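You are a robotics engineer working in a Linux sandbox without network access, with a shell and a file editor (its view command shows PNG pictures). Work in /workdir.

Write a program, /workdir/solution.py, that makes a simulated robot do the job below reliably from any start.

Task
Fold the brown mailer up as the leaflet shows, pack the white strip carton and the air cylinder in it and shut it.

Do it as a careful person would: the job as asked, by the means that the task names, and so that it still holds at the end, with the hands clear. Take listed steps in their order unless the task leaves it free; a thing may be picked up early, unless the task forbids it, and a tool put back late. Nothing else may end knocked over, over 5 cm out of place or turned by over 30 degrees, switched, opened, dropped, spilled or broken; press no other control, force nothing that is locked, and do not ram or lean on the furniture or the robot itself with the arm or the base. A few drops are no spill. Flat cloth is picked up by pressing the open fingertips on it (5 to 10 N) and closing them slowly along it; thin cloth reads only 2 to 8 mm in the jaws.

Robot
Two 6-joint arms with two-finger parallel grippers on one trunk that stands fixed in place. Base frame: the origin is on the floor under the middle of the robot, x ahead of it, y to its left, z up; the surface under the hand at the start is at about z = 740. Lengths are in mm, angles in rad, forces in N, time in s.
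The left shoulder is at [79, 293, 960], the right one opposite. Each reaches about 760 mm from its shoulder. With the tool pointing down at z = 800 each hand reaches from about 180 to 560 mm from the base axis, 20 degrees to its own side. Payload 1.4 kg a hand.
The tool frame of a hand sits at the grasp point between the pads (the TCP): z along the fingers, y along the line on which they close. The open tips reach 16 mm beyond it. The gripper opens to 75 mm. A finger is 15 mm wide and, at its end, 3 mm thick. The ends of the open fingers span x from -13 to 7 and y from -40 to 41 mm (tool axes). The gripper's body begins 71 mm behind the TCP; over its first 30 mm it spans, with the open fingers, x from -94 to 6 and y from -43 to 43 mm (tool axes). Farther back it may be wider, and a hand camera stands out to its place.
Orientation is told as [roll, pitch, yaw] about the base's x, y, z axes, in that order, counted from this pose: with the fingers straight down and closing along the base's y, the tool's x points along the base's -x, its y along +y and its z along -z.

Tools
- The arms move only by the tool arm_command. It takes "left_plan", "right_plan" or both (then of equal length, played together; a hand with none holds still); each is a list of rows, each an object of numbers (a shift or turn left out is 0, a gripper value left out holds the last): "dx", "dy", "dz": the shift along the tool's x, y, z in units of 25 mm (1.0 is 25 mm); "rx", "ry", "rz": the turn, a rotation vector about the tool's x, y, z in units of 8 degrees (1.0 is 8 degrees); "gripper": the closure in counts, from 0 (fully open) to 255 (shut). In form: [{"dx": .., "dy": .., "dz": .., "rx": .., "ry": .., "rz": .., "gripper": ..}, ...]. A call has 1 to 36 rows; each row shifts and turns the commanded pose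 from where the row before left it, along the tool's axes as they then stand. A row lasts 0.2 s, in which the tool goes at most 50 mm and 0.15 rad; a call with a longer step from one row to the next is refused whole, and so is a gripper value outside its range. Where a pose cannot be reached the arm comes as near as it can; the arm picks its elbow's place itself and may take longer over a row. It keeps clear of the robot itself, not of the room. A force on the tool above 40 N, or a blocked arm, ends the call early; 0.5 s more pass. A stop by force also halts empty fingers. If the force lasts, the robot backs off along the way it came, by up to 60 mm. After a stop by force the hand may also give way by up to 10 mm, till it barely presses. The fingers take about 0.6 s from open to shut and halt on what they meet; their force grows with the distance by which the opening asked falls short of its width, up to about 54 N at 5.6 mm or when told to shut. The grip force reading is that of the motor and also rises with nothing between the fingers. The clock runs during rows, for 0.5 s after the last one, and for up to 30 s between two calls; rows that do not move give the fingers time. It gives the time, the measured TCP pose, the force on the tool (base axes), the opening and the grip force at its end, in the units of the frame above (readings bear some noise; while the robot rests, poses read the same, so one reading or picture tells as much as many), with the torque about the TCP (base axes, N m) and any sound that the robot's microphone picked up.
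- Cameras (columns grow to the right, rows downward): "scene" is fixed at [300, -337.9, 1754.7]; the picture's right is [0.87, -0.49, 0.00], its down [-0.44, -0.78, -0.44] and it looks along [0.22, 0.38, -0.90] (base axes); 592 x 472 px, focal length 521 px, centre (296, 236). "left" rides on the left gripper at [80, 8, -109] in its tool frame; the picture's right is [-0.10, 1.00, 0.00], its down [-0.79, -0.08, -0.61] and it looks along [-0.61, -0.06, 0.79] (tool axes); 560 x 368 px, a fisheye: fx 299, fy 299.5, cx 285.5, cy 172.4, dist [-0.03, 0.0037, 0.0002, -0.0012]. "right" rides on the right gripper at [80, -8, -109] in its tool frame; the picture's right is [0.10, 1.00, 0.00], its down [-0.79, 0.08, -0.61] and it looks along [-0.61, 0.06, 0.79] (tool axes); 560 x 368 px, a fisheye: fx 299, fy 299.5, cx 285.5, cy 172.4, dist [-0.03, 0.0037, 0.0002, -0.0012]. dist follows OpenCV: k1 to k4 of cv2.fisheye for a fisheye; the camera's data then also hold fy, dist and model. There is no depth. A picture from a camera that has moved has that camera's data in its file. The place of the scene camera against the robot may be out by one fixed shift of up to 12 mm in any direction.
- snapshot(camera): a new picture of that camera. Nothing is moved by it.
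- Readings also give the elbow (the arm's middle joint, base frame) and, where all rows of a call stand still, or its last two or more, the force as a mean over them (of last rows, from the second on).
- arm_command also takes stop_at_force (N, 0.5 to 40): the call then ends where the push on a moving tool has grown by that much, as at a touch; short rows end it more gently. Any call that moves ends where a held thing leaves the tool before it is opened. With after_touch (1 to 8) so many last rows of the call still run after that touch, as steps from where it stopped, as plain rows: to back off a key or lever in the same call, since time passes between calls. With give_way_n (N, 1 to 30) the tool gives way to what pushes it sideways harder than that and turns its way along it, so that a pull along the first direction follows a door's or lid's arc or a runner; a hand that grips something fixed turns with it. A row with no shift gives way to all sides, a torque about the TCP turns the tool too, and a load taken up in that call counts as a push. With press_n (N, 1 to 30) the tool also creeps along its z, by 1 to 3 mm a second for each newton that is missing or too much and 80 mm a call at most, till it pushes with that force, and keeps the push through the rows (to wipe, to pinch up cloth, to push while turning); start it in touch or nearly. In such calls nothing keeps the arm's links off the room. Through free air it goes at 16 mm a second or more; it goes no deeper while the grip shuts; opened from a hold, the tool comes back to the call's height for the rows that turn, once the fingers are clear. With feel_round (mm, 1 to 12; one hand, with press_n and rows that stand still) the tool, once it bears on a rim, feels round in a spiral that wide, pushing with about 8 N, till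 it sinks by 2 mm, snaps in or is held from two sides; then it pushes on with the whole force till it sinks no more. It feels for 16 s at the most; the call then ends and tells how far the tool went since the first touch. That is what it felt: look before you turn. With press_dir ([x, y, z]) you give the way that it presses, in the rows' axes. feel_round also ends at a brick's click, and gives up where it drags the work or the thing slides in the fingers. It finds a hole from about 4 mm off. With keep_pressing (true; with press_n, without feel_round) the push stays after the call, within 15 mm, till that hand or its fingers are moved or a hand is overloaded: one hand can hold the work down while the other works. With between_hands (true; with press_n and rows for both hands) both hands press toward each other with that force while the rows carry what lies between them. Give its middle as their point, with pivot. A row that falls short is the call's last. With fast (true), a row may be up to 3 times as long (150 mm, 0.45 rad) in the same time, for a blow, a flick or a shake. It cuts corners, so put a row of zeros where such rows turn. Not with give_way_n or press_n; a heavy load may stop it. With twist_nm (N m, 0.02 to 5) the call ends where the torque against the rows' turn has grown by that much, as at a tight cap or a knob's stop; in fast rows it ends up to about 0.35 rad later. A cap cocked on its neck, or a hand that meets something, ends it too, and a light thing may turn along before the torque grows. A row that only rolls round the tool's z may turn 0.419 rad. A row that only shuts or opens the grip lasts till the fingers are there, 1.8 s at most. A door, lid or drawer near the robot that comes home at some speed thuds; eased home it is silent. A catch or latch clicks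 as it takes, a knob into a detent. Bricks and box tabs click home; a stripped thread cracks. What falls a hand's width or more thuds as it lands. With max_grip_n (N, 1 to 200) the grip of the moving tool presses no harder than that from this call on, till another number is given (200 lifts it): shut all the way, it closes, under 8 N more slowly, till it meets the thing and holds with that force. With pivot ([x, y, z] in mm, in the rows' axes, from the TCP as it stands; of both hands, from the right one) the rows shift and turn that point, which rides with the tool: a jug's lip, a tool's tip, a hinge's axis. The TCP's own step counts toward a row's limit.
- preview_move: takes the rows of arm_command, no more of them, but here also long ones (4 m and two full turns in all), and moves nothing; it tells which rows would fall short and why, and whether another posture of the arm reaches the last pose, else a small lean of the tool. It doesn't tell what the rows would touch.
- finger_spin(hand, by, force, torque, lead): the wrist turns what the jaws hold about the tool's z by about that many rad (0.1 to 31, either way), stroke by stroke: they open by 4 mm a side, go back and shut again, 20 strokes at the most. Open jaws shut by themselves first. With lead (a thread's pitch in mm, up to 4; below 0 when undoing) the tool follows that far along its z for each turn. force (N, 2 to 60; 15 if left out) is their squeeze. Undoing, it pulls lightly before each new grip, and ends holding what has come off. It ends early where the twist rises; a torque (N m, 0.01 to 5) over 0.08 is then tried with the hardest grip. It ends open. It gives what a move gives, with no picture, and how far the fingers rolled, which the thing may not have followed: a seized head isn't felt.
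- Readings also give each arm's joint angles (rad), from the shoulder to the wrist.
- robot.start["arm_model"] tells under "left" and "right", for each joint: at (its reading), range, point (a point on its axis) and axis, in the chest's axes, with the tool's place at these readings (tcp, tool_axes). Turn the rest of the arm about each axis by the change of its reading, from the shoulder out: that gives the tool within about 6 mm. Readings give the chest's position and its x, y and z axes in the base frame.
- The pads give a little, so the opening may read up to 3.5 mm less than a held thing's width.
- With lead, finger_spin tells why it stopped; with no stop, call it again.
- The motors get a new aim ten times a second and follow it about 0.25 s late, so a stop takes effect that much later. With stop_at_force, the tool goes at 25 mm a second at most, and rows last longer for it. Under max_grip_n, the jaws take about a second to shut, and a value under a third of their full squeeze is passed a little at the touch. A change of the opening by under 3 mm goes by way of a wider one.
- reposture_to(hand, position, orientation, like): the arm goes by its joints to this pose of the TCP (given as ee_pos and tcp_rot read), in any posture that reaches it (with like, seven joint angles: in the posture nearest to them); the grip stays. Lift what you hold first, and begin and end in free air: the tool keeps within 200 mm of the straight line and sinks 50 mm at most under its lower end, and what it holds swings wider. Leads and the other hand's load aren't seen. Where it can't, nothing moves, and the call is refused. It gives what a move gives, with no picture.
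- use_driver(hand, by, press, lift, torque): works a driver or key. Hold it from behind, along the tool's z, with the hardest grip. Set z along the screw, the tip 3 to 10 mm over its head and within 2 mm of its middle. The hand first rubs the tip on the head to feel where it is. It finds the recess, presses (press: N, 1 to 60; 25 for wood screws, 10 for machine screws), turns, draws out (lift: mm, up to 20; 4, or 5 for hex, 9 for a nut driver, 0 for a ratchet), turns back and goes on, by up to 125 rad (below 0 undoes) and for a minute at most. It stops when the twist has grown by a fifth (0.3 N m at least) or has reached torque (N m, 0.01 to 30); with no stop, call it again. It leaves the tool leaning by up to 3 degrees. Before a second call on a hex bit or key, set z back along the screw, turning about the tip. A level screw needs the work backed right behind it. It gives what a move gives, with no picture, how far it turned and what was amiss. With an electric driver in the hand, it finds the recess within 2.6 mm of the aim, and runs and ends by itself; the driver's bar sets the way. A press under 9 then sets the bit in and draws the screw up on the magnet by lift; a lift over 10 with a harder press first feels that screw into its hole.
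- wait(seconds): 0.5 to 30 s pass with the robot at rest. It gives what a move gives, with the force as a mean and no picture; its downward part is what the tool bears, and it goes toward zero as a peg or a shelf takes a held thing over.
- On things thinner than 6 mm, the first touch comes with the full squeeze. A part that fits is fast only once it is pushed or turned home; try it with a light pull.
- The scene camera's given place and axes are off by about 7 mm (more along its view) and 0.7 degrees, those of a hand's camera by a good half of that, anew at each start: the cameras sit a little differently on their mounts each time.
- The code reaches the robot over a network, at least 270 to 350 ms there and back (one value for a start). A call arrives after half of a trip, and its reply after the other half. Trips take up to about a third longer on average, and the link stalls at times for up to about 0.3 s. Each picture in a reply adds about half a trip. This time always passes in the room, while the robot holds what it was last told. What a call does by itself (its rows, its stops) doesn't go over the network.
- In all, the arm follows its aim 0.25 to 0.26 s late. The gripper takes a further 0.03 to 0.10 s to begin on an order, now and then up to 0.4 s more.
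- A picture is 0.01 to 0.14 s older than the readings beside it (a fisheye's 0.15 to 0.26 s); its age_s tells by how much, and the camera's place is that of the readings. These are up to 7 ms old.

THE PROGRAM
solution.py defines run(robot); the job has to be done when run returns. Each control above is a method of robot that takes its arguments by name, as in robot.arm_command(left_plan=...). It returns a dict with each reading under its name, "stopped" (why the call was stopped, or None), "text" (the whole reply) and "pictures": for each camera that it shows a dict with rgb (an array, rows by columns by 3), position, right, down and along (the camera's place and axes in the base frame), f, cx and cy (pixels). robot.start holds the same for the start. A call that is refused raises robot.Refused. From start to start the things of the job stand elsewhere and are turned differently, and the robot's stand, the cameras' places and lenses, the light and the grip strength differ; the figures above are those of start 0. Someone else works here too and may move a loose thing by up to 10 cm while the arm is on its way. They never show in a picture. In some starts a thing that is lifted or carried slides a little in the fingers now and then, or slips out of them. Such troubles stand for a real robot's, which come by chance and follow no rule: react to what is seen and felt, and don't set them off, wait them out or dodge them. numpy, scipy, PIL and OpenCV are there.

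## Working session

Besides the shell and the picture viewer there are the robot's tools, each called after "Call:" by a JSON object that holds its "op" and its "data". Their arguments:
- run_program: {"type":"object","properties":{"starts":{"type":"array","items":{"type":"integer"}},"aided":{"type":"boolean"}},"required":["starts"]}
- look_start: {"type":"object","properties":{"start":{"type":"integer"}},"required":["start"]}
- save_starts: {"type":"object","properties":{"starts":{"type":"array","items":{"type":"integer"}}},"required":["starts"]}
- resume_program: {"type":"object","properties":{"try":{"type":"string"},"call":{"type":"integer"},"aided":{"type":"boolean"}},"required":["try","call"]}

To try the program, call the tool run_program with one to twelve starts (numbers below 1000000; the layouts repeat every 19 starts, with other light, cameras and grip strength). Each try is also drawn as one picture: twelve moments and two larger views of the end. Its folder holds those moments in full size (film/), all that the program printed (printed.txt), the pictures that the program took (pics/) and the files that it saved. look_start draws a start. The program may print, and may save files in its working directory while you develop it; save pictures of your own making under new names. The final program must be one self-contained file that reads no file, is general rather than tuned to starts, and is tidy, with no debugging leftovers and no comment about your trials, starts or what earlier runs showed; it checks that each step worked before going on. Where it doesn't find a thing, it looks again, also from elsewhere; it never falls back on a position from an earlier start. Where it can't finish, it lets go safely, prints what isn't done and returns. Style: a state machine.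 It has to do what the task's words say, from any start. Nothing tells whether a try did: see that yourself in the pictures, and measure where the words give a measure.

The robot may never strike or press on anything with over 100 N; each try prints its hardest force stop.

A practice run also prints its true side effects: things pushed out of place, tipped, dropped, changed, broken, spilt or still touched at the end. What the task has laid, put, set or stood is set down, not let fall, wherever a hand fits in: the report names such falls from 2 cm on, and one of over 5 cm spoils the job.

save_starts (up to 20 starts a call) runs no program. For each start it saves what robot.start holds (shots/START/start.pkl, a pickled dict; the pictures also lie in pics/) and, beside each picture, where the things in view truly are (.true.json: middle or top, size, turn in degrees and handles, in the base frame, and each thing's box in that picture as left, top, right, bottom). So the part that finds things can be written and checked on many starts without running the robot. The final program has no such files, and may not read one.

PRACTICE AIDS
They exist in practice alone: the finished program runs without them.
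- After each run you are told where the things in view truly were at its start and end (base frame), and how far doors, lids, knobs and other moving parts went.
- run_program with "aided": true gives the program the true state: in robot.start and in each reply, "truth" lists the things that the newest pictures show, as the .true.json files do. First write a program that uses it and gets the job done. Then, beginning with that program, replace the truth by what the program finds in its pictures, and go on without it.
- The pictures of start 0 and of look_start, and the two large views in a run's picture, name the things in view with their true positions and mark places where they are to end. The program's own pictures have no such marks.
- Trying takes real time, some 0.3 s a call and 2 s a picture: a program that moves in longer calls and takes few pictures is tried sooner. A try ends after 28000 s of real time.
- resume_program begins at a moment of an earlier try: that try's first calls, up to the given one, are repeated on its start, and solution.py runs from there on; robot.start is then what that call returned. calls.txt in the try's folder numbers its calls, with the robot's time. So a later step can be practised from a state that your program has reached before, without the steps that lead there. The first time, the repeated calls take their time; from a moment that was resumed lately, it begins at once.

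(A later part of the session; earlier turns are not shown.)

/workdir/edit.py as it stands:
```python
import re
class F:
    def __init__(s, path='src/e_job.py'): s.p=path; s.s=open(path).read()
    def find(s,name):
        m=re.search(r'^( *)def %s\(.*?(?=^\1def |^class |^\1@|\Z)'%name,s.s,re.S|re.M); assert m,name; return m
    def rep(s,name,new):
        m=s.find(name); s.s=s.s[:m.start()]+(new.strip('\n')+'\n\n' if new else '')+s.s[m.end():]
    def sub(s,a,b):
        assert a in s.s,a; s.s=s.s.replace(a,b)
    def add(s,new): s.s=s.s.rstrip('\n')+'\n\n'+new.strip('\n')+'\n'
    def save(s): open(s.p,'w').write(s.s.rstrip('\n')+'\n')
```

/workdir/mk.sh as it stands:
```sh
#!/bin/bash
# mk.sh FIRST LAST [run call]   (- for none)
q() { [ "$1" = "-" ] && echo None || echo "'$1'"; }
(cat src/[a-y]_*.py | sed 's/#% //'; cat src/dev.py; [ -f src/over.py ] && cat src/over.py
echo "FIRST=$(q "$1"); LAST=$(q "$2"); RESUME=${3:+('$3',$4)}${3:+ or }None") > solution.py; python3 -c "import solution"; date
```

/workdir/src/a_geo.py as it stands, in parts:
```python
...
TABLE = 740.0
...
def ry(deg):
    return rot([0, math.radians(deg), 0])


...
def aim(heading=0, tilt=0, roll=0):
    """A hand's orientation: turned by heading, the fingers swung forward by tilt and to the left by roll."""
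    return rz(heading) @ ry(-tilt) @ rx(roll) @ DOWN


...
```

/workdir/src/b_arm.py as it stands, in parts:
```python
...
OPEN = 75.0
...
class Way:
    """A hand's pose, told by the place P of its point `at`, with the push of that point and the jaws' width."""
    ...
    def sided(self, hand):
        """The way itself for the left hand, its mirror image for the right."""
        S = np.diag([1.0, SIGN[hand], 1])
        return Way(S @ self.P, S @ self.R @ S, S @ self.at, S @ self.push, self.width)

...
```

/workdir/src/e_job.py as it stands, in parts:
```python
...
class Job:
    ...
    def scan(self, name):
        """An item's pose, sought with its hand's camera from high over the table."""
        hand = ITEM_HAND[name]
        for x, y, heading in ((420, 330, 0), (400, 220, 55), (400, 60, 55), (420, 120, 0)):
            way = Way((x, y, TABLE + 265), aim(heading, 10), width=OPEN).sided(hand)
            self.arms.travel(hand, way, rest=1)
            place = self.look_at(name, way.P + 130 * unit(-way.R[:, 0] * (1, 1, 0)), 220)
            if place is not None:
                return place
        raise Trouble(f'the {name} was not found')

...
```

```bash
cd /workdir; sed -n 760,975p src/e_job.py; cat p2.py
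```

```text
                    dict(zip(names, (52, 37, 73))))
        self.hold(OTHER[hand])
        first = lead(start, 60, 58, 18, width=50, off=22)
        self.move({hand: [first.shifted(-30, 25, 70), first]})
        #@ **{hand + ' outer': 70, hand + ' top': 5, hand + ' inner': 70}
        self.move({hand: [lead(start, 60, 58, 18, width=50)] + [lead(45, 66, 56, 22, 1.2, 0, 54)] * int(start < 40) + [lead(70, 72, 54, 26, 2, 0, 56)]}, step=9)
        #@ **{hand + ' outer': 90}
        self.firmly(hand, [lead(84, 72, 51, 30, 2.5, 0, 57), lead(90, 76, 47, 32, 2.5)], step=7)
        #@ **{hand + ' top': 64, hand + ' inner': 96}
        self.firmly(hand, [lead(90, bend, out, tilt, 2, down) for bend, out, tilt, down in
                           ((88, 40, 34, 1.5), (100, 33, 36, 2.5), (112, 28, 37, 3), (124, 23, 38, 3), (136, 18, 38, 2.5), (148, 13, 38, 2), (160, 8, 38, 1))], step=4)
        self.move({hand: [lead(90, 161, 6, 38)]}, step=4)
        self.rise(OTHER[hand])
        self.latch(hand)
        self.review()
        return f'roll_side {hand}'

    def latch(self, hand):
        """Squeezes the double wall lightly, which brings the tabs over their slots, and presses on its top till they click."""
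        clicks = self.arms.clicks
        palm = lambda z, width, force=0: Way((-38, 100, z), lean(0, 0, 47), (6, 0, -71), (0, 0, -force), width)
        #@ **{hand + ' top': 60, hand + ' inner': 120}
        self.move({hand: [palm(92, 15)]}, step=5, retries=8)
        self.move({hand: [palm(70, 15), palm(70, 9.5)]}, step=6, rest=2, retries=8)
        for force, width in zip([7, 14, 20] + [26.5] * 22, [9.5] * 4 + [8.8, 10.2, 9.2] * 7):
            with contextlib.suppress(Blocked):
                self.move({hand: [palm(66, width, force)]}, rest=3, retries=8)
            #@ **{hand + ' top': 90, hand + ' inner': 90}
            if self.arms.clicks > clicks:
                break
        else:
            self.move({hand: [palm(70, width)]}, step=8, retries=8)
            raise Trouble('the tabs did not click')
        self.move({hand: [palm(66, width), palm(75, width)]}, step=8, retries=8)
        self.move({hand: [palm(75, 28)]}, rest=2)
        self.move({hand: [palm(100, 28), Way((-10, 100, 100), lean(0, 0, 35))]}, step=20)

    def bring_near(self, name, goals):
        """Parks an item first if it can't be taken well with the grip that the goals need."""
        cost = self.holds(name, goals).cost
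        if cost > 80 and not self.inside(name):
            spots = self.parking(name, Floor.cells(WORK_AREA))
            if self.holds(name, spots).cost + 20 < cost:
                self.transfer(name, spots)

    def pack(self, name):
        """Sets an item down in the mailer. The jaws then spread between the front wall and the carton, which comes first."""
        hand, (place, front) = ITEM_HAND[name], PACKING[name]
        if self.inside(name) and self.corners(name)[:, 0].min() > front:
            return 'pack cylinder' if name == 'carton' else 'wing left'
        self.ready()
        finger = lambda x, y, z, width=0: Way((x, y, z), lean(0, -90, 0, 8), width=width)
        if not (name == 'carton' and self.inside(name) and self.corners(name)[:, 0].min() > -35):
            goals = [(0, self.box @ place)]
            self.bring_near(name, goals)
            self.transfer(name, goals, apply(self.box, (-10, 230 * SIGN[hand], 0)))
        if name == 'carton':
            x = self.corners(name)[:, 0].min() - 15
            self.arms.travel(hand, finger(x, 0, 95).sided(hand).moved(self.box))
            self.move({hand: [finger(x, 0, 12)]}, step=20)
            self.move({hand: [finger(-25, 0, 12, 14), finger(-20, 0, 12, 29), finger(-15, 0, 12, 44)]}, step=3, rest=2)
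            self.move({hand: [finger(-16, 0, 13, 26), finger(-16, 0, 20), finger(-12, 0, 95)]}, step=25)
            self.items[name] = self.box @ pose((32, 0, 0), rz(90))
        self.arms.travel(hand, finger(-10, 45, 110, width=OPEN).sided(hand).moved(self.box), rest=1)
        seen = self.look_at(name, self.items[name][:3, 3], 60, CARD)
        self.move({hand: [finger(-40, 170, 120)]})
        self.review()
        if seen is None:
            self.find(name)
        else:
            self.items[name] = seen
        return f'pack {name}'

    def wing(self, hand):
        """Leads a wing of the lid round with the tip of one jaw and squeezes it against the lid, which the other jaw backs."""
        def lead(angle, push=0, off=2, width=None):
            way = on_panel('left wing', (172, 131), {**self.angles, 'left wing': angle}, lean(60, 88), push, off)
            width = width or on_panel('lid', (172, 0), self.angles, DOWN).P[0] - way.P[0]
            return way.but(at=(3, width / 2, 16), width=width)
        if self.angles.get(f'{hand} wing', 0) > 62:
            return 'wing right' if hand == 'left' else 'tuck'
        self.ready()
        self.expect({f'{hand} wing': 83, 'back': 86, 'front': 83})
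        self.hold(OTHER[hand], -18, CARD + ITEMS['cylinder'][2])
        first = lead(0, 0, 22, width=30)
        self.move({hand: [first.shifted(-50, 75, 10), first.shifted(0, 55, 5), first]})
        #@ **{hand + ' wing': 70}
        self.move({hand: [lead(0, 0, 5, width=30), lead(30, 2.5, 5, width=45), lead(70, 2, 3, 56)]}, step=8)
        #@ **{hand + ' wing': 135}
        self.firmly(hand, [lead(90, 1.5, width=52), lead(105, 1.5), lead(120, 1), lead(135)], step=5)
        self.move({hand: [lead(153)]}, step=5)
        self.arms.wait(7)
        #@ **{hand + ' wing': 80}
        self.move({hand: [lead(120, width=48), lead(95, width=56), lead(80, 0, 8, width=60), lead(80, 0, 50, width=60)]}, step=12)
        self.review()
        return f'wing {hand}'

    @property
    def lid(self):
        """How far the lid has turned from flat, together with the back wall."""
        return self.angles['back'] + self.angles.get('lid', 0)

    def lid_pose(self, lid, flap=None):
        """The lid's pose when it has turned that far, or the flap's at that angle to it."""
        return panel_poses({**self.angles, 'lid': lid - self.angles['back'], 'flap': flap or 0})['lid' if flap is None else 'flap']

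    def flap_grip(self, lid, flap, push=0, out=0, width=0):
        """The left hand's jaws on the left end of the tuck flap, or `out` from it, pushing along the lid."""
        way = Way((277, 73 + out, CARD / 2), ry(90) @ lean(78, 90), width=width).moved(self.lid_pose(lid, flap))
        return way.but(push=-push * self.lid_pose(lid)[:3, 0])

    def wedge_grip(self, lid, width, along=0, down=0, tilt=None):
        """The right hand's far jaw on the lid, and its near jaw ahead of the flap's crease."""
        T = self.lid_pose(lid)
        R = ry(WEDGE_TILT - lid if tilt is None else -tilt) @ lean(40, -90)
        return Way(apply(T, (237 - WEDGE, 0, 0)) + (SKID, 0, 0), R, (6, width / 2, 16), -along * T[:3, 0] - (0, 0, down), width)

    def bend_flap(self, lid):
        """Takes the tuck flap by its end and bends it past square, while the lid comes to that angle."""
        start, flap = self.lid, self.angles.get('flap', 0)
        self.move({'left': [BY_FLAP, self.flap_grip(start, flap, 0, 50, 50), self.flap_grip(start, flap, 0, 0, 50)]}, step=25, rest=1)
        self.move({'left': [self.flap_grip(start, flap)]}, rest=1)
        if self.arms.width('left') < 1.2:
            self.angles['flap'] = (flap + 30) % 80
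            self.expect()
            raise Trouble('the flap was missed')
        #@ flap=104, lid=lid - self.angles['back']
        self.move({'left': [self.flap_grip(start, flap, 4)] + [self.flap_grip(lid, a, 4.5) for a in (16, 35, 55, 75, 92, 110) if a > flap + 10]},
                  step=7, turn=.08, retries=6)
        self.check_pinch('left')

    def flap_in_jaws(self, lid):
        """The flap's angle, from how deep the right hand's camera sees its crease between the jaws."""
        fit = self.fit(self.eyes.look('right'), {**self.angles, 'lid': lid - self.angles['back'], 'flap': 112}, {'lid': 8, 'flap': 12}, 8, 3)
        tips = [(6, side * self.arms.width('right') / 2, 16) for side in (1, -1)]
        near, far = apply(inv(fit.box @ panel_poses(fit.angles)['lid']) @ self.arms.tool('right'), tips)
        #% print('   flap', round(180 - math.degrees(math.atan2(near[2] - far[2], 237 - near[0]))), 'depth %.0f' % (237 - near[0]))
        return 180 - math.degrees(math.atan2(near[2] - far[2], 237 - near[0]))

    def take_wedge(self, lid):
        """Takes lid and flap like a wedge with the right hand, and the left hand away. Gives the opening that then holds them.

        The jaws bend the flap on till it can't slide out, but no farther: it has to spring back against the front wall.
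        """
        wedge = lambda width: self.wedge_grip(lid + 9, width, 4, 1)
        width, more = 42, (0, 0, 0)
        wide = Way(apply(wedge(width).T, (6, 0, 16)), wedge(width).R, (6, 0, 16), width=70)
        self.move({'right': [wide.but(P=(-20, 170, 240), R=lean(35, -45, 10)), wide.shifted(z=50), wide]}, step=25, rest=1)
        self.move({'right': [wedge(width)]}, rest=3, retries=6)
        self.move({'left': [self.flap_grip(lid, 108, width=8)]}, rest=2, retries=6)
        self.move({'left': [self.flap_grip(lid, 108, 0, 50, 8), BY_FLAP]}, step=20, retries=6)
        while width > 25:
            width = min(width, self.arms.width('right')) - 3.5
            #@ flap=120
            more, _ = self.firmly('right', [wedge(width)], (0, 0, 1), more, rest=2, retries=6, max_grip_n=7)
            self.arms.wait(.8)
            if self.flap_in_jaws(lid + 9) > WEDGE_FLAP:
                return width
        raise Trouble('lid and flap are not between the jaws')

    def lower_wedge(self, width):
        """Carries the wedge down till the flap is behind the front wall. Gives how far the hand has to be led ahead by then."""
        ahead = 0
        for lid, along in ((117, 3.4), (125, 2.8), (133, 2.3), (141, 1.8), (148, 1.5), (154, 1.3), (158, 1.2), (160, 1.2)):
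            tangent = self.lid_pose(lid)[:3, 2]
            #@ lid=lid - self.angles['back']
            self.move({'right': [self.wedge_grip(lid, width, along, 1.5).shifted(*ahead * tangent).but(width=None)]}, step=6, rest=1, retries=6)
            short = self.arms.lag('right') @ self.frame[:3, :3] @ tangent - ahead
            ahead = np.clip(ahead + .7 * short, -8, 25)
        if short > 15:
            raise Trouble('the wings do not go in')
        return ahead

    def tuck(self):
        """Bends the flap, carries it down behind the front wall, frees it there and presses the lid home."""
        if self.lid > 140:
            return 'shut'
        self.ready()
        turn = lambda lid: lid - self.angles['back']
        start = min(self.lid + 8, 108)
        bent = {'lid': 13, 'flap': 58}
        self.expect(bent)
        self.bend_flap(start)
        self.angles.update(bent)
        width = self.take_wedge(start)
        self.expect({'lid': turn(181), 'flap': 84, 'left wing': 89, 'right wing': 89}, {'lid': turn(160), 'flap': 22})
        ahead = min(self.lower_wedge(width), 15)
        #@ flap=92, lid=turn(164)
        self.move({'right': [self.wedge_grip(lid, wide, 0, 2.5, tilt).shifted(z=-ahead) for lid, wide, tilt in ((162, width + 7, 35), (164, width + 15, 20))]},
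                  step=5, retries=6, max_grip_n=200)
        #@ flap=84, lid=turn(181)
        self.move({'right': [self.wedge_grip(lid, 64, 0, down, tilt) for lid, down, tilt in ((169, 3, 6), (176, 5, 0))]}, step=5, retries=6)
        self.press_lid(64, 10)
        return 'tuck'

    def press_lid(self, width, seconds):
        """Holds the lid down for a while with the right hand's far jaw."""
        self.move({'right': [self.wedge_grip(182, width, 0, 9, 0)]}, step=5, retries=6)
        self.arms.wait(seconds)
        self.move({'right': [self.wedge_grip(181, width, tilt=0).shifted(z=z) for z in (0, 30)]}, step=4)
        self.arms.wait(5)
        self.review()

    def shut(self):
        """Looks along the mailer's top with the left hand's camera, and presses the lid again if it has come up."""
        self.move({'left': [SIDE_VIEW]}, rest=2)
        view = self.eyes.look('left')
        self.move({'left': [BESIDE]})
        fit = self.fit(view, {**self.angles, 'back': 89, 'lid': 87}, {'back': 3, 'lid': 8, 'flap': 5}, 5, 2)
        if fit.share > FIT - .12 and fit.angles['lid'] + fit.angles['back'] > 176.5:
            return 'done'
        self.move({'right': [self.wedge_grip(181, 0, tilt=0).shifted(z=z) for z in (70, 25)]})
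        self.press_lid(0, 20)
        return 'shut'
from plan import *
j=dry(STRAIGHT,back=86,front=84,lid=6,left_outer=90,left_top=90,left_inner=90,right_outer=90,right_top=90,right_inner=90); j.arms.quiet=True; j.stand_aside(); j.arms.quiet=False
import plan; plan.LIM['box']=40; plan.LIM['tip']=40; plan.LIM['cam']=100
def la(name,near,reach):
    h=ITEM_HAND[name]; T=j.arms.tool(h)@j.arms.model[h].camera(); pic=j.arms.robot.start['pictures'][h]
    G=np.array([(x,y*SIGN[h],760) for x in range(200,701,50) for y in range(0,501,50)]); uv=lens(pic,apply(inv(T),G))
    ok=(uv[:,0]>40)&(uv[:,0]<520)&(uv[:,1]>15)&(uv[:,1]<np.where(np.abs(uv[:,0]-285)<60,260,150))&(np.hypot(*(G[:,:2]-near[:2]).T)<reach)
    global seen; seen=seen+ok.reshape(11,11)
j.look_at=la
for n in ITEMS:
    print(n); seen=0
    try: j.scan(n)
    except Trouble: j.stand_aside()
    print(seen)
```

```bash
cd /workdir; python3 - <<'E'
from edit import F
f=F('src/e_job.py')
f.sub("for x, y, heading in ((420, 330, 0), (400, 220, 55), (400, 60, 55), (420, 120, 0)):\n            way = Way((x, y, TABLE + 265), aim(heading, 10), width=OPEN).sided(hand)",
"for x, y, heading in ((420, 330, 0), (330, 330, 0), (360, 250, 80), (420, 80, 70), (440, 120, 0)):\n            way = Way((x, y, TABLE + 265), aim(heading, 16), width=OPEN).sided(hand)")
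f.save()
E
./mk.sh - -; python3 p2.py 2>&1 | tail -50; grep -n "def aim" -A6 src/a_geo.py
```

```text
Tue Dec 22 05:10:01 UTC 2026
carton
 6  16.9 scan:5       r-q4=0.03
 7  19.2 scan:5       r-tip=26(tip+/flap) MISS right (1, 9) r-q4=0.03
 8  22.7 scan:5       r-tip=23(tip+/flap) MISS right (1, 8) r-q4=0.03
 9  24.0 stand_asi:9  r-tip=28(tip+/flap) r-q4=0.15
10  27.7 stand_asi:10 r-q4=0.15
[[0 0 0 0 0 0 0 1 1 1 1]
 [0 0 0 0 1 1 0 1 1 1 1]
 [0 0 0 0 1 1 1 1 1 1 1]
 [0 0 0 2 2 1 2 2 1 1 1]
 [0 0 0 2 2 2 3 3 3 2 2]
 [0 0 0 3 3 3 3 3 3 2 2]
 [1 1 2 4 4 5 5 4 4 3 3]
 [1 2 2 4 4 5 5 4 4 3 2]
 [1 2 2 3 4 4 4 4 3 2 1]
 [1 1 2 3 3 4 3 2 2 1 1]
 [1 1 1 1 1 2 1 1 1 1 0]]
cylinder
13  35.4 scan:5       l-q4=0.03
14  37.7 scan:5       l-tip=26(tip-/flap) MISS left (1, 9) l-q4=0.03
15  41.2 scan:5       l-tip=23(tip-/flap) MISS left (1, 8) l-q4=0.03
16  42.5 stand_asi:9  l-tip=26(tip-/flap) l-q4=0.15
17  45.4 stand_asi:10 l-tip=34(tip-/flap) l-q4=0.15
[[0 0 0 0 0 0 0 1 1 1 1]
 [0 0 0 0 1 1 0 1 1 1 1]
 [0 0 0 0 1 1 1 1 1 1 1]
 [0 0 0 2 2 1 2 2 1 1 1]
 [0 0 0 2 2 2 3 3 3 2 2]
 [0 0 0 3 3 3 3 3 3 2 2]
 [1 1 2 4 4 5 5 4 4 3 3]
 [1 2 2 4 4 5 5 4 4 3 2]
 [1 2 2 3 4 4 4 4 3 2 1]
 [1 1 2 3 3 4 3 2 2 1 1]
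 [1 1 1 1 1 2 1 1 1 1 0]]
119:def aim(heading=0, tilt=0, roll=0):
120-    """A hand's orientation: turned by heading, the fingers swung forward by tilt and to the left by roll."""
121-    return rz(heading) @ ry(-tilt) @ rx(roll) @ DOWN
122-
123-
124-def lean(deg, heading=0, tilt=0, back=0):
125-    """The same, with the hand then leant back toward -x and out toward +y."""
```

```bash
cd /workdir; python3 - <<'E'
from edit import F
f=F('src/e_job.py')
f.sub("for x, y, heading in ((420, 330, 0), (330, 330, 0), (360, 250, 80), (420, 80, 70), (440, 120, 0)):\n            way = Way((x, y, TABLE + 265), aim(heading, 16), width=OPEN).sided(hand)",
"for x, y, heading in ((420, 330, 0), (320, 330, 0), (320, 270, 70), (370, 60, 70), (370, 120, 0)):\n            way = Way((x, y, TABLE + 265), ry(-12) @ aim(heading), width=OPEN).sided(hand)")
f.save()
E
./mk.sh - -; python3 p2.py 2>&1 | tail -18; sed -n 1,300p src/b_arm.py
```

```text
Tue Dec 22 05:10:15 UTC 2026
cylinder
11  30.4 scan:5       l-q4=0.19
12  32.3 scan:5       l-q4=0.19
14  38.5 scan:5       l-tip=38(tip-/flap)
15  42.0 scan:5       l-tip=36(tip-/flap) l-q4=0.17
16  43.3 stand_asi:9  l-q4=0.17
17  46.2 stand_asi:10 l-q4=0.17
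[[0 0 0 1 1 0 1 1 1 1 1]
 [0 0 1 1 1 1 1 1 1 1 0]
 [0 0 1 1 1 1 1 1 1 1 0]
 [0 0 1 2 2 3 2 2 2 2 1]
 [1 2 2 3 3 4 3 2 2 2 2]
 [1 2 2 4 5 5 5 4 3 3 3]
 [2 2 2 4 4 5 5 4 3 3 3]
 [1 2 2 3 4 4 5 4 3 3 3]
 [1 1 2 3 4 4 3 2 2 1 1]
 [1 1 1 1 2 2 2 2 2 1 1]
 [0 1 1 1 2 1 1 1 1 0 0]]
# ---------------------------------------------------------------- the arms

JOINTS = [0, 1, 3, 4, 5, 6]
TIP = np.array([0, 0, 16.0])
OPEN = 75.0
EASY_JOINTS = np.array([0, .5, 1.5, 1.1, 1.57, 0])
HAND_CORNERS = [(x, y, z) for x, ys, z in ((96, 18, -117), (-94, 44, -56), (6, 44, -82), (-45, 30, -190)) for y in (ys, -ys)]
HAND_EDGES = np.vstack([np.linspace(a, b, 12) for a, b in (((-8, 0, 16), (-94, 0, -56)), ((6, 0, 16), (6, 0, -82)))])
SHOULDERS = 172                # how far forward the robot's shoulder beam comes, with a margin
GIVE = 1 / np.array([80, 80, 80, 10, 10, 10.0]) + [.001, .001, .001, .009, .009, .009]    # rad per N m
LINK_WEIGHTS = np.array([1.47, .98, .47, .4, .7])[:, None] * [0, 0, -9.81e-3]
# An arm's errors: joint offsets, the camera's mount, the arm's mount and the sag of each joint.
ERROR_MEAN = np.r_[np.zeros(18), np.radians([0, .07, .05, .4, 0, 0])]
ERROR_SIGMA = np.r_[.02, .02, .02, .08, .04, .08, 3, 3, 7, .006, .006, .006, 20, 20, 10, .012, .012, .003,
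                    np.radians([.01, .04, .06, .15, .15, .1])]


class Chain:
    """Kinematics of one arm, in the base frame."""

    def __init__(self, model, chest):
        self.q0 = np.array(model['at'])[JOINTS]
        self.lo, self.hi = np.array(model['range'])[JOINTS].T
        self.points = np.array(model['point'])[JOINTS] + chest
        self.axes = np.array([unit(model['axis'][j]) for j in JOINTS])
        u, _, vt = np.linalg.svd(np.array(model['tool_axes']).T)
        self.tool = pose(np.array(model['tcp']) + chest, u @ vt)

    def frames(self, q):
        R, t = np.eye(3), np.zeros(3)
        points, axes = [], []
        for p, a, d in zip(self.points, self.axes, q - self.q0):
            points.append(R @ p + t)
            axes.append(R @ a)
            S = rot(a * d)
            t = t + R @ (p - S @ p)
            R = R @ S
        return pose(t, R) @ self.tool, np.array(points), np.array(axes)

    def fk(self, q):
        return self.frames(q)[0]

    def ik(self, T, at, q, lo, hi):
        """Joint angles for a pose, and what is left over (mm, rad). At a joint's end the point `at` counts most."""
        q, goal = np.clip(q, lo, hi), apply(T, at)
        for _ in range(40):
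            F, points, axes = self.frames(q)
            P = apply(F, at)
            e = np.r_[goal - P, 40 * rotvec(T[:3, :3] @ F[:3, :3].T)]
            J = np.vstack([np.cross(axes, P - points).T, 40 * axes.T])
            for _ in range(3):
                d = np.linalg.solve(J.T @ J + 10 * np.eye(6), J.T @ e)
                stuck = (q <= lo) & (d < 0) | (q >= hi) & (d > 0)
                if not stuck.any():
                    break
                J[:, stuck] = 0
            if np.abs(d).max() < 5e-5:
                break
            q = np.clip(q + d * min(1.0, 0.3 / np.abs(d).max()), lo, hi)
        return q, (np.linalg.norm(e[:3]), np.linalg.norm(e[3:]) / 40)


class Model:
    """Where a hand and its camera truly are for given joint readings."""

    def __init__(self, start, hand):
        self.chain = Chain(start['arm_model'][hand], np.array(start['chest position']))
        self.lens = inv(read_pose(start, hand)) @ cam_pose(start['pictures'][hand])
        self.root = pose(self.chain.points[0])
        self.error = ERROR_MEAN.copy()

    def load(self, q):
        F, points, axes = self.chain.frames(q)
        centres = np.vstack([(points[1:5] + points[2:6]) / 2, apply(F, [-35, 0, -85])])
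        return np.array([np.cross(centres[max(j - 1, 0):] - points[j], LINK_WEIGHTS[max(j - 1, 0):]).sum(0) @ axes[j]
                         for j in range(6)])

    def mount(self, e):
        return self.root @ twist(e[12:18]) @ inv(self.root)

    def tool(self, q, e=None, load=None):
        e = self.error if e is None else e
        load = self.load(q) if load is None else load
        return self.mount(e) @ self.chain.fk(q + e[:6] + e[18:] * load)

    def camera(self, e=None):
        return self.lens @ twist((self.error if e is None else e)[6:12])

    def solve(self, way, q):
        """Joint readings that truly bring the hand to the way, and by how much they miss it (mm, rad)."""
        c, e = self.chain, self.error
        shift = e[:6] + e[18:] * self.load(q)
        q, miss = c.ik(inv(self.mount(e)) @ way.T, way.at, q + shift, c.lo + shift + .03, c.hi + shift - .03)
        return q - e[:6] - e[18:] * self.load(q - shift), miss

    def command(self, way, q):
        """The pose to ask for so that the soft arm comes to the way and pushes there as it says."""
        q, miss = self.solve(way, q)
        F, points, axes = self.chain.frames(q)
        torque = np.cross(axes, apply(F, way.at) - points) @ way.push / 1000
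        return q, self.chain.fk(q + torque * GIVE), miss


class Way:
    """A hand's pose, told by the place P of its point `at`, with the push of that point and the jaws' width."""

    def __init__(self, P, R, at=TIP, push=(0, 0, 0), width=None):
        self.P, self.at, self.push = (np.array(v, float) for v in (P, at, push))
        self.R, self.width = R, width

    @property
    def T(self):
        return pose(self.P - self.R @ self.at, self.R)

    def but(self, **changes):
        return Way(**{**self.__dict__, **changes})

    def shifted(self, x=0, y=0, z=0):
        return self.but(P=self.P + (x, y, z))

    def by_tip(self):
        """The same pose, told by the fingertips and without its push."""
        return Way(apply(self.T, TIP), self.R, width=self.width)

    def moved(self, X):
        return Way(apply(X, self.P), X[:3, :3] @ self.R, self.at, X[:3, :3] @ self.push, self.width)

    def sided(self, hand):
        """The way itself for the left hand, its mirror image for the right."""
        S = np.diag([1.0, SIGN[hand], 1])
        return Way(S @ self.P, S @ self.R @ S, S @ self.at, S @ self.push, self.width)

    def toward(self, other, s):
        at = self.at + s * (other.at - self.at)
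        a, b = apply(self.T, at), apply(other.T, at)
        return Way(a + s * (b - a), self.R @ rot(s * rotvec(self.R.T @ other.R)), at,
                   self.push + s * (other.push - self.push), other.width)


class Arms:
    """Moves the hands through ways given in the base frame."""

    def __init__(self, robot):
        self.robot, self.reading, self.clicks = robot, robot.start, 0
        self.model = {h: Model(robot.start, h) for h in HANDS}
        self.way, self.q, self.asked = {}, {}, {}
        for h in HANDS:
            self.sync(h)

    def joints(self, hand):
        return np.array(self.reading[hand + '_joint angles'])[JOINTS]

    def tool(self, hand):
        return self.model[hand].tool(self.joints(hand))

    def width(self, hand):
        return self.reading[hand + '_width']

    def lag(self, hand):
        """How far the hand's point is from where it was sent."""
        way = self.way[hand]
        return way.P - apply(self.tool(hand), way.at)

    def sync(self, hand):
        T = self.tool(hand)
        self.way[hand], self.q[hand] = Way(apply(T, TIP), T[:3, :3]), self.joints(hand)
        self.asked[hand] = read_pose(self.reading, hand)

    def span(self, hand, P):
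        """The distance of points from the arm's upright first axis."""
        return np.linalg.norm((P - self.model[hand].root[:3, 3])[..., :2], axis=-1)

    def stance(self, hand, P, heading=None):
        """A hand's easy orientation at P: upright when near, leaning toward its shoulder when far."""
        out = P - self.model[hand].root[:3, 3]
        bearing = math.degrees(math.atan2(out[1], out[0]))
        tilt = np.clip((self.span(hand, P) - 410) / 4, 0, 50)
        return rz(bearing) @ ry(-tilt) @ aim(-bearing / 2 if heading is None else heading - bearing)

    def reaches(self, hand, way, margin=0, elbow=.55):
        """Whether the hand gets there with some travel left in each joint, a bent elbow, and clear of the robot's shoulders."""
        model = self.model[hand]
        q, miss = model.solve(way, EASY_JOINTS)
        spare = np.minimum(q - model.chain.lo, model.chain.hi - q).min()
        return miss[0] < 1 and miss[1] < .01 and spare > .12 and q[2] > elbow and apply(way.T, HAND_CORNERS)[:, 0].min() > SHOULDERS + margin

    def rows(self, paths, step, turn):
        """For each hand the (way, joints, pose to ask for) of every row; the hands take each leg together."""
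        rows = {h: [(self.way[h], self.q[h], self.asked[h])] for h in paths}
        for k in range(max(map(len, paths.values()))):
            legs = {h: (rows[h][-1][0], path[min(k, len(path) - 1)]) for h, path in paths.items()}
            count = 1
            for h, (a, b) in legs.items():
                far, angle = gap(rows[h][-1][2], self.model[h].command(b, rows[h][-1][1])[1])
                count = max(count, np.linalg.norm(apply(a.T, b.at) - b.P) / step, gap(a.T, b.T)[1] / turn,
                            far / 42, angle / .13, np.linalg.norm(a.push - b.push) / 4)
            count = math.ceil(count - 1e-6)
            for i in range(count):
                ends, parts = {}, 1
                for h, (a, b) in legs.items():
                    way = a.toward(b, (i + 1) / count)
                    q, asked, miss = self.model[h].command(way, rows[h][-1][1])
                    self.missed(h, miss)
                    far, angle = gap(rows[h][-1][2], asked)
                    ends[h], parts = (way, q, rows[h][-1][2], asked), max(parts, int(max(far / 49, angle / .148)) + 1)
                for h, (way, q, before, asked) in ends.items():
                    rows[h] += [(way, q, blend(before, asked, (j + 1) / parts)) for j in range(parts)]
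        return {h: r[1:] for h, r in rows.items()}

    def missed(self, hand, miss):
        if miss[0] > 15 or miss[1] > .5:
            raise Trouble(f'a pose is out of the {hand} arm\'s reach')

    def go(self, paths, step=35, turn=0.12, rest=0, retries=3, keep=False, **options):
        """Takes hands through their ways. With keep, a held thing that leaves the jaws ends the move."""
        rows = {h: r + r[-1:] * rest for h, r in self.rows(paths, step, turn).items()}
        while all(rows.values()):
            before = {h: [self.asked[h]] + [row[2] for row in r] for h, r in rows.items()}
            self.reading = self.robot.arm_command(**{h + '_plan': [self.row(h, *row) for row in r[:36]] for h, r in rows.items()}, **options)
            self.clicks += 'click' in self.reading['text']
            if self.reading['stopped']:
                rest_of = self.recover(rows, retries, keep)
                return self.go(rest_of, step, turn, rest, retries - 1, keep, **options)
            done = 36
            for key, text in self.reading.items():
                if 'out of reach' in key:
                    done = self.fell_short(key.split()[0], text, before)
            rows = {h: r[done:] for h, r in rows.items()}

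    def fell_short(self, hand, text, asked):
        """A row that fell short ends its call. A little is let pass; gives the number of rows that ran."""
        done = int(re.search(r'row (\d+)', text)[1])
        short = [float(v) for v in re.search(r'short by ([\d.]+) mm and ([\d.]+)', text).groups()]
        self.asked.update({h: poses[done] for h, poses in asked.items()})
        row = gap(asked[hand][done - 1], asked[hand][done])
        self.asked[hand] = blend(asked[hand][done], asked[hand][done - 1], min(1, max(short[0] / (row[0] + 1), short[1] / (row[1] + .02))))
        if short[0] > 25 or short[1] > .2:
            for h in asked:
                self.sync(h)
            raise Trouble(f'a pose is out of the {hand} arm\'s reach ({text})')
        return done

    def recover(self, rows, retries, keep):
        """After a stop both hands have let up. One that pinned the work presses again. Gives the ways that are left."""
        why = self.reading['stopped']
        number, let_go = re.search(r'row (\d+)', why), 'left the tool' in why
        pressing = {h: self.way[h] for h in HANDS if h not in rows and self.presses(h)}
        for h in HANDS:
            self.sync(h)
        if let_go and keep:
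            raise Slip('a thing slipped out of the jaws')
        if not (retries and (let_go or any(f'({h} hand)' in why for h in pressing))):
            raise (Blocked if 'blocked' in why else Trouble)(f'a move was cut short ({why})')
        for h, way in pressing.items():
            self.press(h, way)
        done = int(number[1]) if number else 36
        return {h: [row[0] for row in r[min(max(done - 2, 0), len(r) - 1):]] for h, r in rows.items()}

    def presses(self, hand):
        return bool(self.way[hand].push[2] < -10)

    def press(self, hand, way):
        """Sets a hand down on the work and builds up its push, less of it if the robot takes the arm for blocked."""
        for share in (1, .85, .7):
            with contextlib.suppress(Blocked):
                return self.go({hand: [way.but(push=(0, 0, 0)), way.but(push=share * way.push)]}, step=5, retries=1)
        raise Trouble(f'the {hand} hand could not pin the mailer')

    def halfway(self, hand, a, b):
        """The way between two others, with the hand turned the way round that its wrist allows."""
        model, half = self.model[hand], a.toward(b, .5)
        q = np.mean([model.solve(way, EASY_JOINTS)[0] for way in (a, b)], axis=0)
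        return min([half, half.but(R=half.R @ rz(180))], key=lambda w: gap(w.T, model.chain.fk(q))[1])

    def travel(self, hand, way, **how):
        self.go({hand: [self.halfway(hand, self.way[hand].but(push=(0, 0, 0)), way), way]}, **how)

    def row(self, hand, way, q, asked):
        D = inv(self.asked[hand]) @ asked
        v = np.r_[D[:3, 3] / 25, rotvec(D[:3, :3]) / math.radians(8)]
        row = dict(zip(('dx', 'dy', 'dz', 'rx', 'ry', 'rz'), v.round(5).tolist()))
        if way.width is not None:
            row['gripper'] = round(255 * (1 - way.width / OPEN))
        self.way[hand], self.q[hand], self.asked[hand] = way, q, asked
        return row

    def anchor(self):
        """Sets the commanded poses anew, as they creep over many relative steps. The hands must be in free air."""
        for h in HANDS:
            R = self.asked[h][:3, :3] @ DOWN
            angles = [math.atan2(R[2, 1], R[2, 2]), -math.asin(R[2, 0]), math.atan2(R[1, 0], R[0, 0])]
            try:
                self.reading = self.robot.reposture_to(hand=h, position=self.asked[h][:3, 3].tolist(), orientation=angles,
                                                       like=self.reading[h + '_joint angles'])
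            except self.robot.Refused:
                pass

    def wait(self, seconds):
        self.reading = self.robot.wait(seconds=seconds)
```

```bash
cd /workdir; cat src/a_geo.py src/c_box.py src/dev.py
```

```text
import collections
import contextlib
import functools
import itertools
import math
import re

import cv2
import numpy as np
from scipy import ndimage
from scipy.optimize import least_squares

HANDS = ('left', 'right')
OTHER = {'left': 'right', 'right': 'left'}
SIGN = {'left': 1, 'right': -1}
TABLE = 740.0


class Trouble(Exception):
    """A step did not work."""


class Blocked(Trouble):
    """The robot took an arm for blocked and let up."""


class Slip(Trouble):
    """A carried thing left the jaws."""


# ---------------------------------------------------------------- geometry

DOWN = np.diag([-1.0, 1.0, -1.0])


def sind(deg):
    return math.sin(math.radians(deg))


def cosd(deg):
    return math.cos(math.radians(deg))


def wrap(deg, period=360):
    return (deg + period / 2) % period - period / 2


def unit(v):
    v = np.asarray(v, float)
    return v / np.linalg.norm(v)


def rot(v):
    return cv2.Rodrigues(np.asarray(v, float).reshape(3, 1))[0]


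def rotvec(R):
    w = np.array([R[2, 1] - R[1, 2], R[0, 2] - R[2, 0], R[1, 0] - R[0, 1]]) / 2
    s, c = np.linalg.norm(w), (np.trace(R) - 1) / 2
    if s < 1e-6:
        return w if c > 0 else cv2.Rodrigues(np.ascontiguousarray(R))[0].ravel()
    return w * math.atan2(s, c) / s


def rx(deg):
    return rot([math.radians(deg), 0, 0])


def ry(deg):
    return rot([0, math.radians(deg), 0])


def rz(deg):
    return rot([0, 0, math.radians(deg)])


def pose(p=(0, 0, 0), R=None):
    T = np.eye(4)
    T[:3, 3] = p
    if R is not None:
        T[:3, :3] = R
    return T


def on_table(x, y, yaw):
    return pose((x, y, TABLE), rz(yaw))


def yaw_of(T):
    return math.degrees(math.atan2(T[1, 0], T[0, 0]))


def inv(T):
    return pose(-T[:3, :3].T @ T[:3, 3], T[:3, :3].T)


def apply(T, P):
    return np.asarray(P, float) @ T[:3, :3].T + T[:3, 3]


def twist(v):
    return pose(v[:3], rot(v[3:6]))


def about(point, axis, deg):
    p = np.asarray(point, float)
    R = rot(math.radians(deg) * unit(axis))
    return pose(p - R @ p, R)


def blend(A, B, s):
    return pose(A[:3, 3] + s * (B[:3, 3] - A[:3, 3]), A[:3, :3] @ rot(s * rotvec(A[:3, :3].T @ B[:3, :3])))


def gap(A, B):
    return np.linalg.norm(A[:3, 3] - B[:3, 3]), np.linalg.norm(rotvec(A[:3, :3].T @ B[:3, :3]))


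def aim(heading=0, tilt=0, roll=0):
    """A hand's orientation: turned by heading, the fingers swung forward by tilt and to the left by roll."""
    return rz(heading) @ ry(-tilt) @ rx(roll) @ DOWN


def lean(deg, heading=0, tilt=0, back=0):
    """The same, with the hand then leant back toward -x and out toward +y."""
    return rx(-deg) @ ry(-back) @ aim(heading, tilt)


def lens(picture, P):
    """Pixels of points given in the camera's own axes."""
    x, y, z = P[..., 0], P[..., 1], P[..., 2]
    if picture.get('model') == 'fisheye':
        r = np.hypot(x, y)
        a, k = np.arctan2(r, z), picture['dist']
        s = a * (1 + a * a * (k[0] + a * a * (k[1] + a * a * (k[2] + a * a * k[3])))) / np.maximum(r, 1e-9)
        return np.stack([picture['cx'] + picture['f'] * x * s, picture['cy'] + picture['fy'] * y * s], -1)
    return np.stack([picture['cx'] + picture['f'] * x / z, picture['cy'] + picture['f'] * y / z], -1)


def cam_pose(picture):
    u, _, vt = np.linalg.svd(np.array([picture['right'], picture['down'], picture['along']]).T)
    return pose(picture['position'], u @ vt)


def read_pose(reading, hand):
    a = reading[hand + '_tcp_rot']
    return pose(reading[hand + '_ee_pos'], rot([0, 0, a[2]]) @ rot([0, a[1], 0]) @ rot([a[0], 0, 0]) @ DOWN)
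# ---------------------------------------------------------------- the mailer

# The mailer in its own frame: origin under the middle of the base, x toward the lid, y to the left.
CARD = 2.6
ITEMS = {'carton': (150, 45, 20), 'cylinder': (113, 32, 19)}
ITEM_HAND = {'carton': 'right', 'cylinder': 'left'}
def mirrored(points):
    return [(x, -y) for x, y in reversed(points)]
def band(x0, x1, y):
    return [(x0, -y), (x1, -y), (x1, y), (x0, y)]
def make_panels():
    """name: (parent, a point of the crease, its axis, outline), all as the blank lies flat."""
    P = {'base': (None, (0, 0), (0, 0), band(-59, 59, 103.4)),
         'front': ('base', (-59, 0), (0, 1), band(-121.5, -59, 100)),
         'back': ('base', (59, 0), (0, -1), band(59, 122, 100)),
         'lid': ('back', (122, 0), (0, -1), band(122, 237, 92)),
         'flap': ('lid', (237, 0), (0, -1), [(237, -88), (275, -88), (288, -83), (293, -70), (293, 70), (288, 83), (275, 88), (237, 88)])}
    ear = [(62, 100), (119, 100), (119, 132), (106, 155), (65, 155), (62, 152)]
    left = {'front ear': ('front', 100, [(-x, y) for x, y in reversed(ear)]),
            'back ear': ('back', 100, ear),
            'outer': ('base', 103.4, [(-59, 103.4), (59, 103.4), (59, 166.4), (-59, 166.4)]),
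            'top': ('{} outer', 166.4, [(-54, 166.4), (54, 166.4), (54, 173.2), (-54, 173.2)]),
            'inner': ('{} top', 173.2, [(-54, 173.2), (54, 173.2), (54, 234.7), (-54, 234.7)]),
            'wing': ('lid', 92, [(126, 92), (229, 92), (211, 145), (174, 145), (156, 135), (140, 122), (129, 106)])}
    for side, s in (('left', 1), ('right', -1)):
        for name, (parent, y, outline) in left.items():
            P[f'{side} {name}'] = (parent.format(side), (0, s * y), (s, 0), outline if s > 0 else mirrored(outline))
    return P
PANELS = make_panels()
def panel_poses(angles):
    T = {'base': np.eye(4)}
    for name, (parent, point, axis, _) in PANELS.items():
        if parent:
            T[name] = T[parent] @ about((*point, CARD / 2), (*axis, 0), angles.get(name, 0))
    return T

# ---- development harness
import pickle, glob, sys, traceback, builtins, time
def print(*a, loud=False):
    with open('trace.txt', 'a') as f: builtins.print(*a, file=f)
    if loud: builtins.print(*a)
SHORT = {'front wall':'front','back wall':'back','left outer wall':'left outer','left wall top':'left top','left inner wall':'left inner','right outer wall':'right outer','right wall top':'right top','right inner wall':'right inner','left lid wing':'left wing','right lid wing':'right wing','tuck flap':'flap','lid flap':'flap'}
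ABBR = {'front':'F','back':'B','left front ear':'LFe','right front ear':'RFe','left back ear':'LBe','right back ear':'RBe','left outer':'Lo','left top':'Lt','left inner':'Li','right outer':'Ro','right top':'Rt','right inner':'Ri','left wing':'Lw','right wing':'Rw'}
def true_state(r):
    """(pose or None, angles, tilt)"""
    A = {}; M = None; tilt = None; src = []; dst = []
    for t in r.get('truth', []):
        n = t['name'][13:]; n = SHORT.get(n, n)
        if 'now' in t and t['name'].startswith('brown'):
            A[n] = t['now']
            p = {'front': (-59, 0), 'back': (59, 0), 'left outer': (0, 103.4), 'right outer': (0, -103.4)}.get(n)
            if p: src.append(p); dst.append(t['pivot'][:2])
        if t['name'] == 'brown mailer':
            M = pose((t['centre'][0], t['centre'][1], 740), rz(t['yaw'] + 90)); tilt = (t['tilt'], t['centre'][2] - 741); src.append((0, 0)); dst.append(t['centre'][:2])
    if M is not None and len(src) >= 4:
        s, d = np.array(src, float) @ [1, 1j], np.array(dst, float) @ [1, 1j]
        w = ((d - d.mean()) * np.conj(s - s.mean())).sum(); w /= abs(w); c = d.mean() - w * s.mean()
        M = on_table(c.real, c.imag, np.degrees(np.angle(w)))
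    return M, A, tilt
def state_text(M, A, tilt=None):
    o = [] if M is None else ['M(%.0f,%.0f,%.1f%s)' % (M[0, 3], M[1, 3], yaw_of(M), ' t%g z%g' % tilt if tilt and any(tilt) else '')]
    return ' '.join(o + ['%s=%.0f' % (ABBR.get(n, n), a) for n, a in sorted(A.items()) if abs(a) >= .5])
class Spy:
    def __init__(s, robot, n=0):
        s.robot, s.start, s.n, s.log, s.job, s.last = robot, robot.start, n, [('start', robot.start, None)], None, ''
        s.Refused = robot.Refused
    G = None
    def truth(s): return s.log[-1][1]
    def gauge(s, job):
        M = true_state(s.start)[0]
        for l in s.log:
            if l[0].startswith('snap') and 'scene' in l[1]['pictures']: M = true_state(l[1])[0]; break
        if M is None: return
        s.G = job.box @ inv(M); print('gauge', (job.box - M)[:2, 3].round(1), 'yaw %.1f' % yaw_of(s.G))
        for h in HANDS: print(h, ((job.arms.model[h].error - ERROR_MEAN) / ERROR_SIGMA).round(1).tolist())
    def compare(s, box, angles, share, overlap):
        M, A, _ = true_state(s.truth()); o = ['   see %.2f %d' % (share, overlap), state_text(box, {})]
        if M is not None and s.G is not None:
            D = inv(s.G @ M) @ box; o.append('err(%.1f,%.1f,%.1f)' % (*D[:2, 3], yaw_of(D)))
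        print(*o, *['%s=%.0f/%s' % (ABBR.get(n, n), a, '%.0f' % A[n] if n in A else '?') for n, a in angles.items()])
    def compare_item(s, name, value, place):
        o = ['   item', name, '%.2f' % value, '(%.0f,%.0f,%.0f)' % (*place[:2, 3], yaw_of(place))]
        for t in s.truth().get('truth', []):
            if t['name'] == {'carton': 'white strip carton', 'cylinder': 'air cylinder'}[name] and s.G is not None:
                D = inv(s.G @ on_table(*t['centre'][:2], t['yaw'])) @ place; o.append('err(%.1f,%.1f,%.1f)' % (*D[:2, 3], wrap(yaw_of(D), 180)))
        print(*o)
    def __getattr__(s, name):
        def call(**k):
            s.n += 1
            r = getattr(s.robot, name)(**k); j = s.job
            f = sys._getframe(1)
            while f.f_back and f.f_code.co_name in ('go', 'move', 'travel', 'look', 'wait', 'firmly', 'recover', 'press', 'fit', '<dictcomp>', '<listcomp>', '<lambda>'): f = f.f_back
            tag = '%s:%d' % (f.f_code.co_name[:9], f.f_lineno - f.f_code.co_firstlineno)
            s.log.append((('snap ' if name == 'snapshot' else 'go ') + '%d %s' % (s.n, tag), {**j.arms.reading, **{a: v for a, v in r.items() if a != 'text'}}, dict(G=s.G, scene=j.eyes.scene, box=j.box.copy(), angles=dict(j.angles), asked=dict(j.arms.asked), err={h: j.arms.model[h].error.copy() for h in HANDS})))
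            v = lambda x, d=0: '(' + ','.join('%.*f' % (d, a) for a in x) + ')'
            o = []
            for h in HANDS:
                if h + '_plan' in k:
                    w = j.arms.way[h]; T = j.arms.model[h].tool(np.array(r[h + '_joint angles'])[JOINTS]); B = inv(j.box)
                    o.append(h[0] + v(apply(B, w.P)) + 'd' + v(apply(B @ T, w.at) - apply(B, w.P)) + 'F' + v(B[:3, :3] @ r[h + '_force']) + 'w%.0f' % r[h + '_width'] + ('g%.0f' % r[h + '_grasp_force'] if w.width and r[h + '_grasp_force'] > 4 else ''))
            if name == 'reposture_to': o.append(k['hand'] + v(np.array(r[k['hand'] + '_ee_pos']) - k['position'], 1) + ' t=%.1f' % r['time_s'])
            if name == 'snapshot': o.append('#%d %s' % (sum(l[0].startswith('snap') for l in s.log) - 1, k['camera']))
            st = true_state(r); st = (state_text(st[0], {}, st[2]), state_text(None, st[1])); parts = [st[0]] * bool(st[0]) + st[1].split()
            new = [p for p in parts if p not in s.last]; s.last = parts if parts else s.last
            extra = ['%s: %s' % (a, str(b)[:110]) for a, b in r.items() if ('out of reach' in a or 'sound' in a or 'hear' in a or a != 'text' and isinstance(b, str) and 'click' in b or a == 'stopped') and b]
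            extra += [l[:120] for l in r.get('text', '').split('\n') if re.search('click|sound|heard|thud', l)]
            print(s.n, tag, *o, *new, *extra)
            return r
        return call
class Stop(Exception): pass
def run(robot):
    global print
    spy = Spy(robot); job = Job(spy); spy.job = job; step = job.step; quiet = print
    def marked(state):
        a = job.arms
        print('==', spy.n, state, 't=%.0f' % a.reading['time_s'], time.strftime('%H:%M:%S')); spy.state = state
        if state == LAST or a.reading['time_s'] > TMAX: raise Stop
        try: return step(state)
        except (Trouble, robot.Refused):
            e = sys.exc_info(); print('TROUBLE', spy.n, state, str(e[1])[:100], [(f.name, f.lineno) for f in traceback.extract_tb(e[2])][2:5], loud=True)
            raise
    job.step = marked
    try:
        try: job.work()
        except Stop: pass
        print('END', spy.state, 't=%.0f' % job.arms.reading['time_s'], spy.last, loud=True)
    except Exception:
        e = sys.exc_info(); print('ERROR', repr(e[1]), [(f.name, f.lineno) for f in traceback.extract_tb(e[2])], loud=True)
    finally:
        pickle.dump(spy.log, open('log.pkl', 'wb'))
TMAX = 1600
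```

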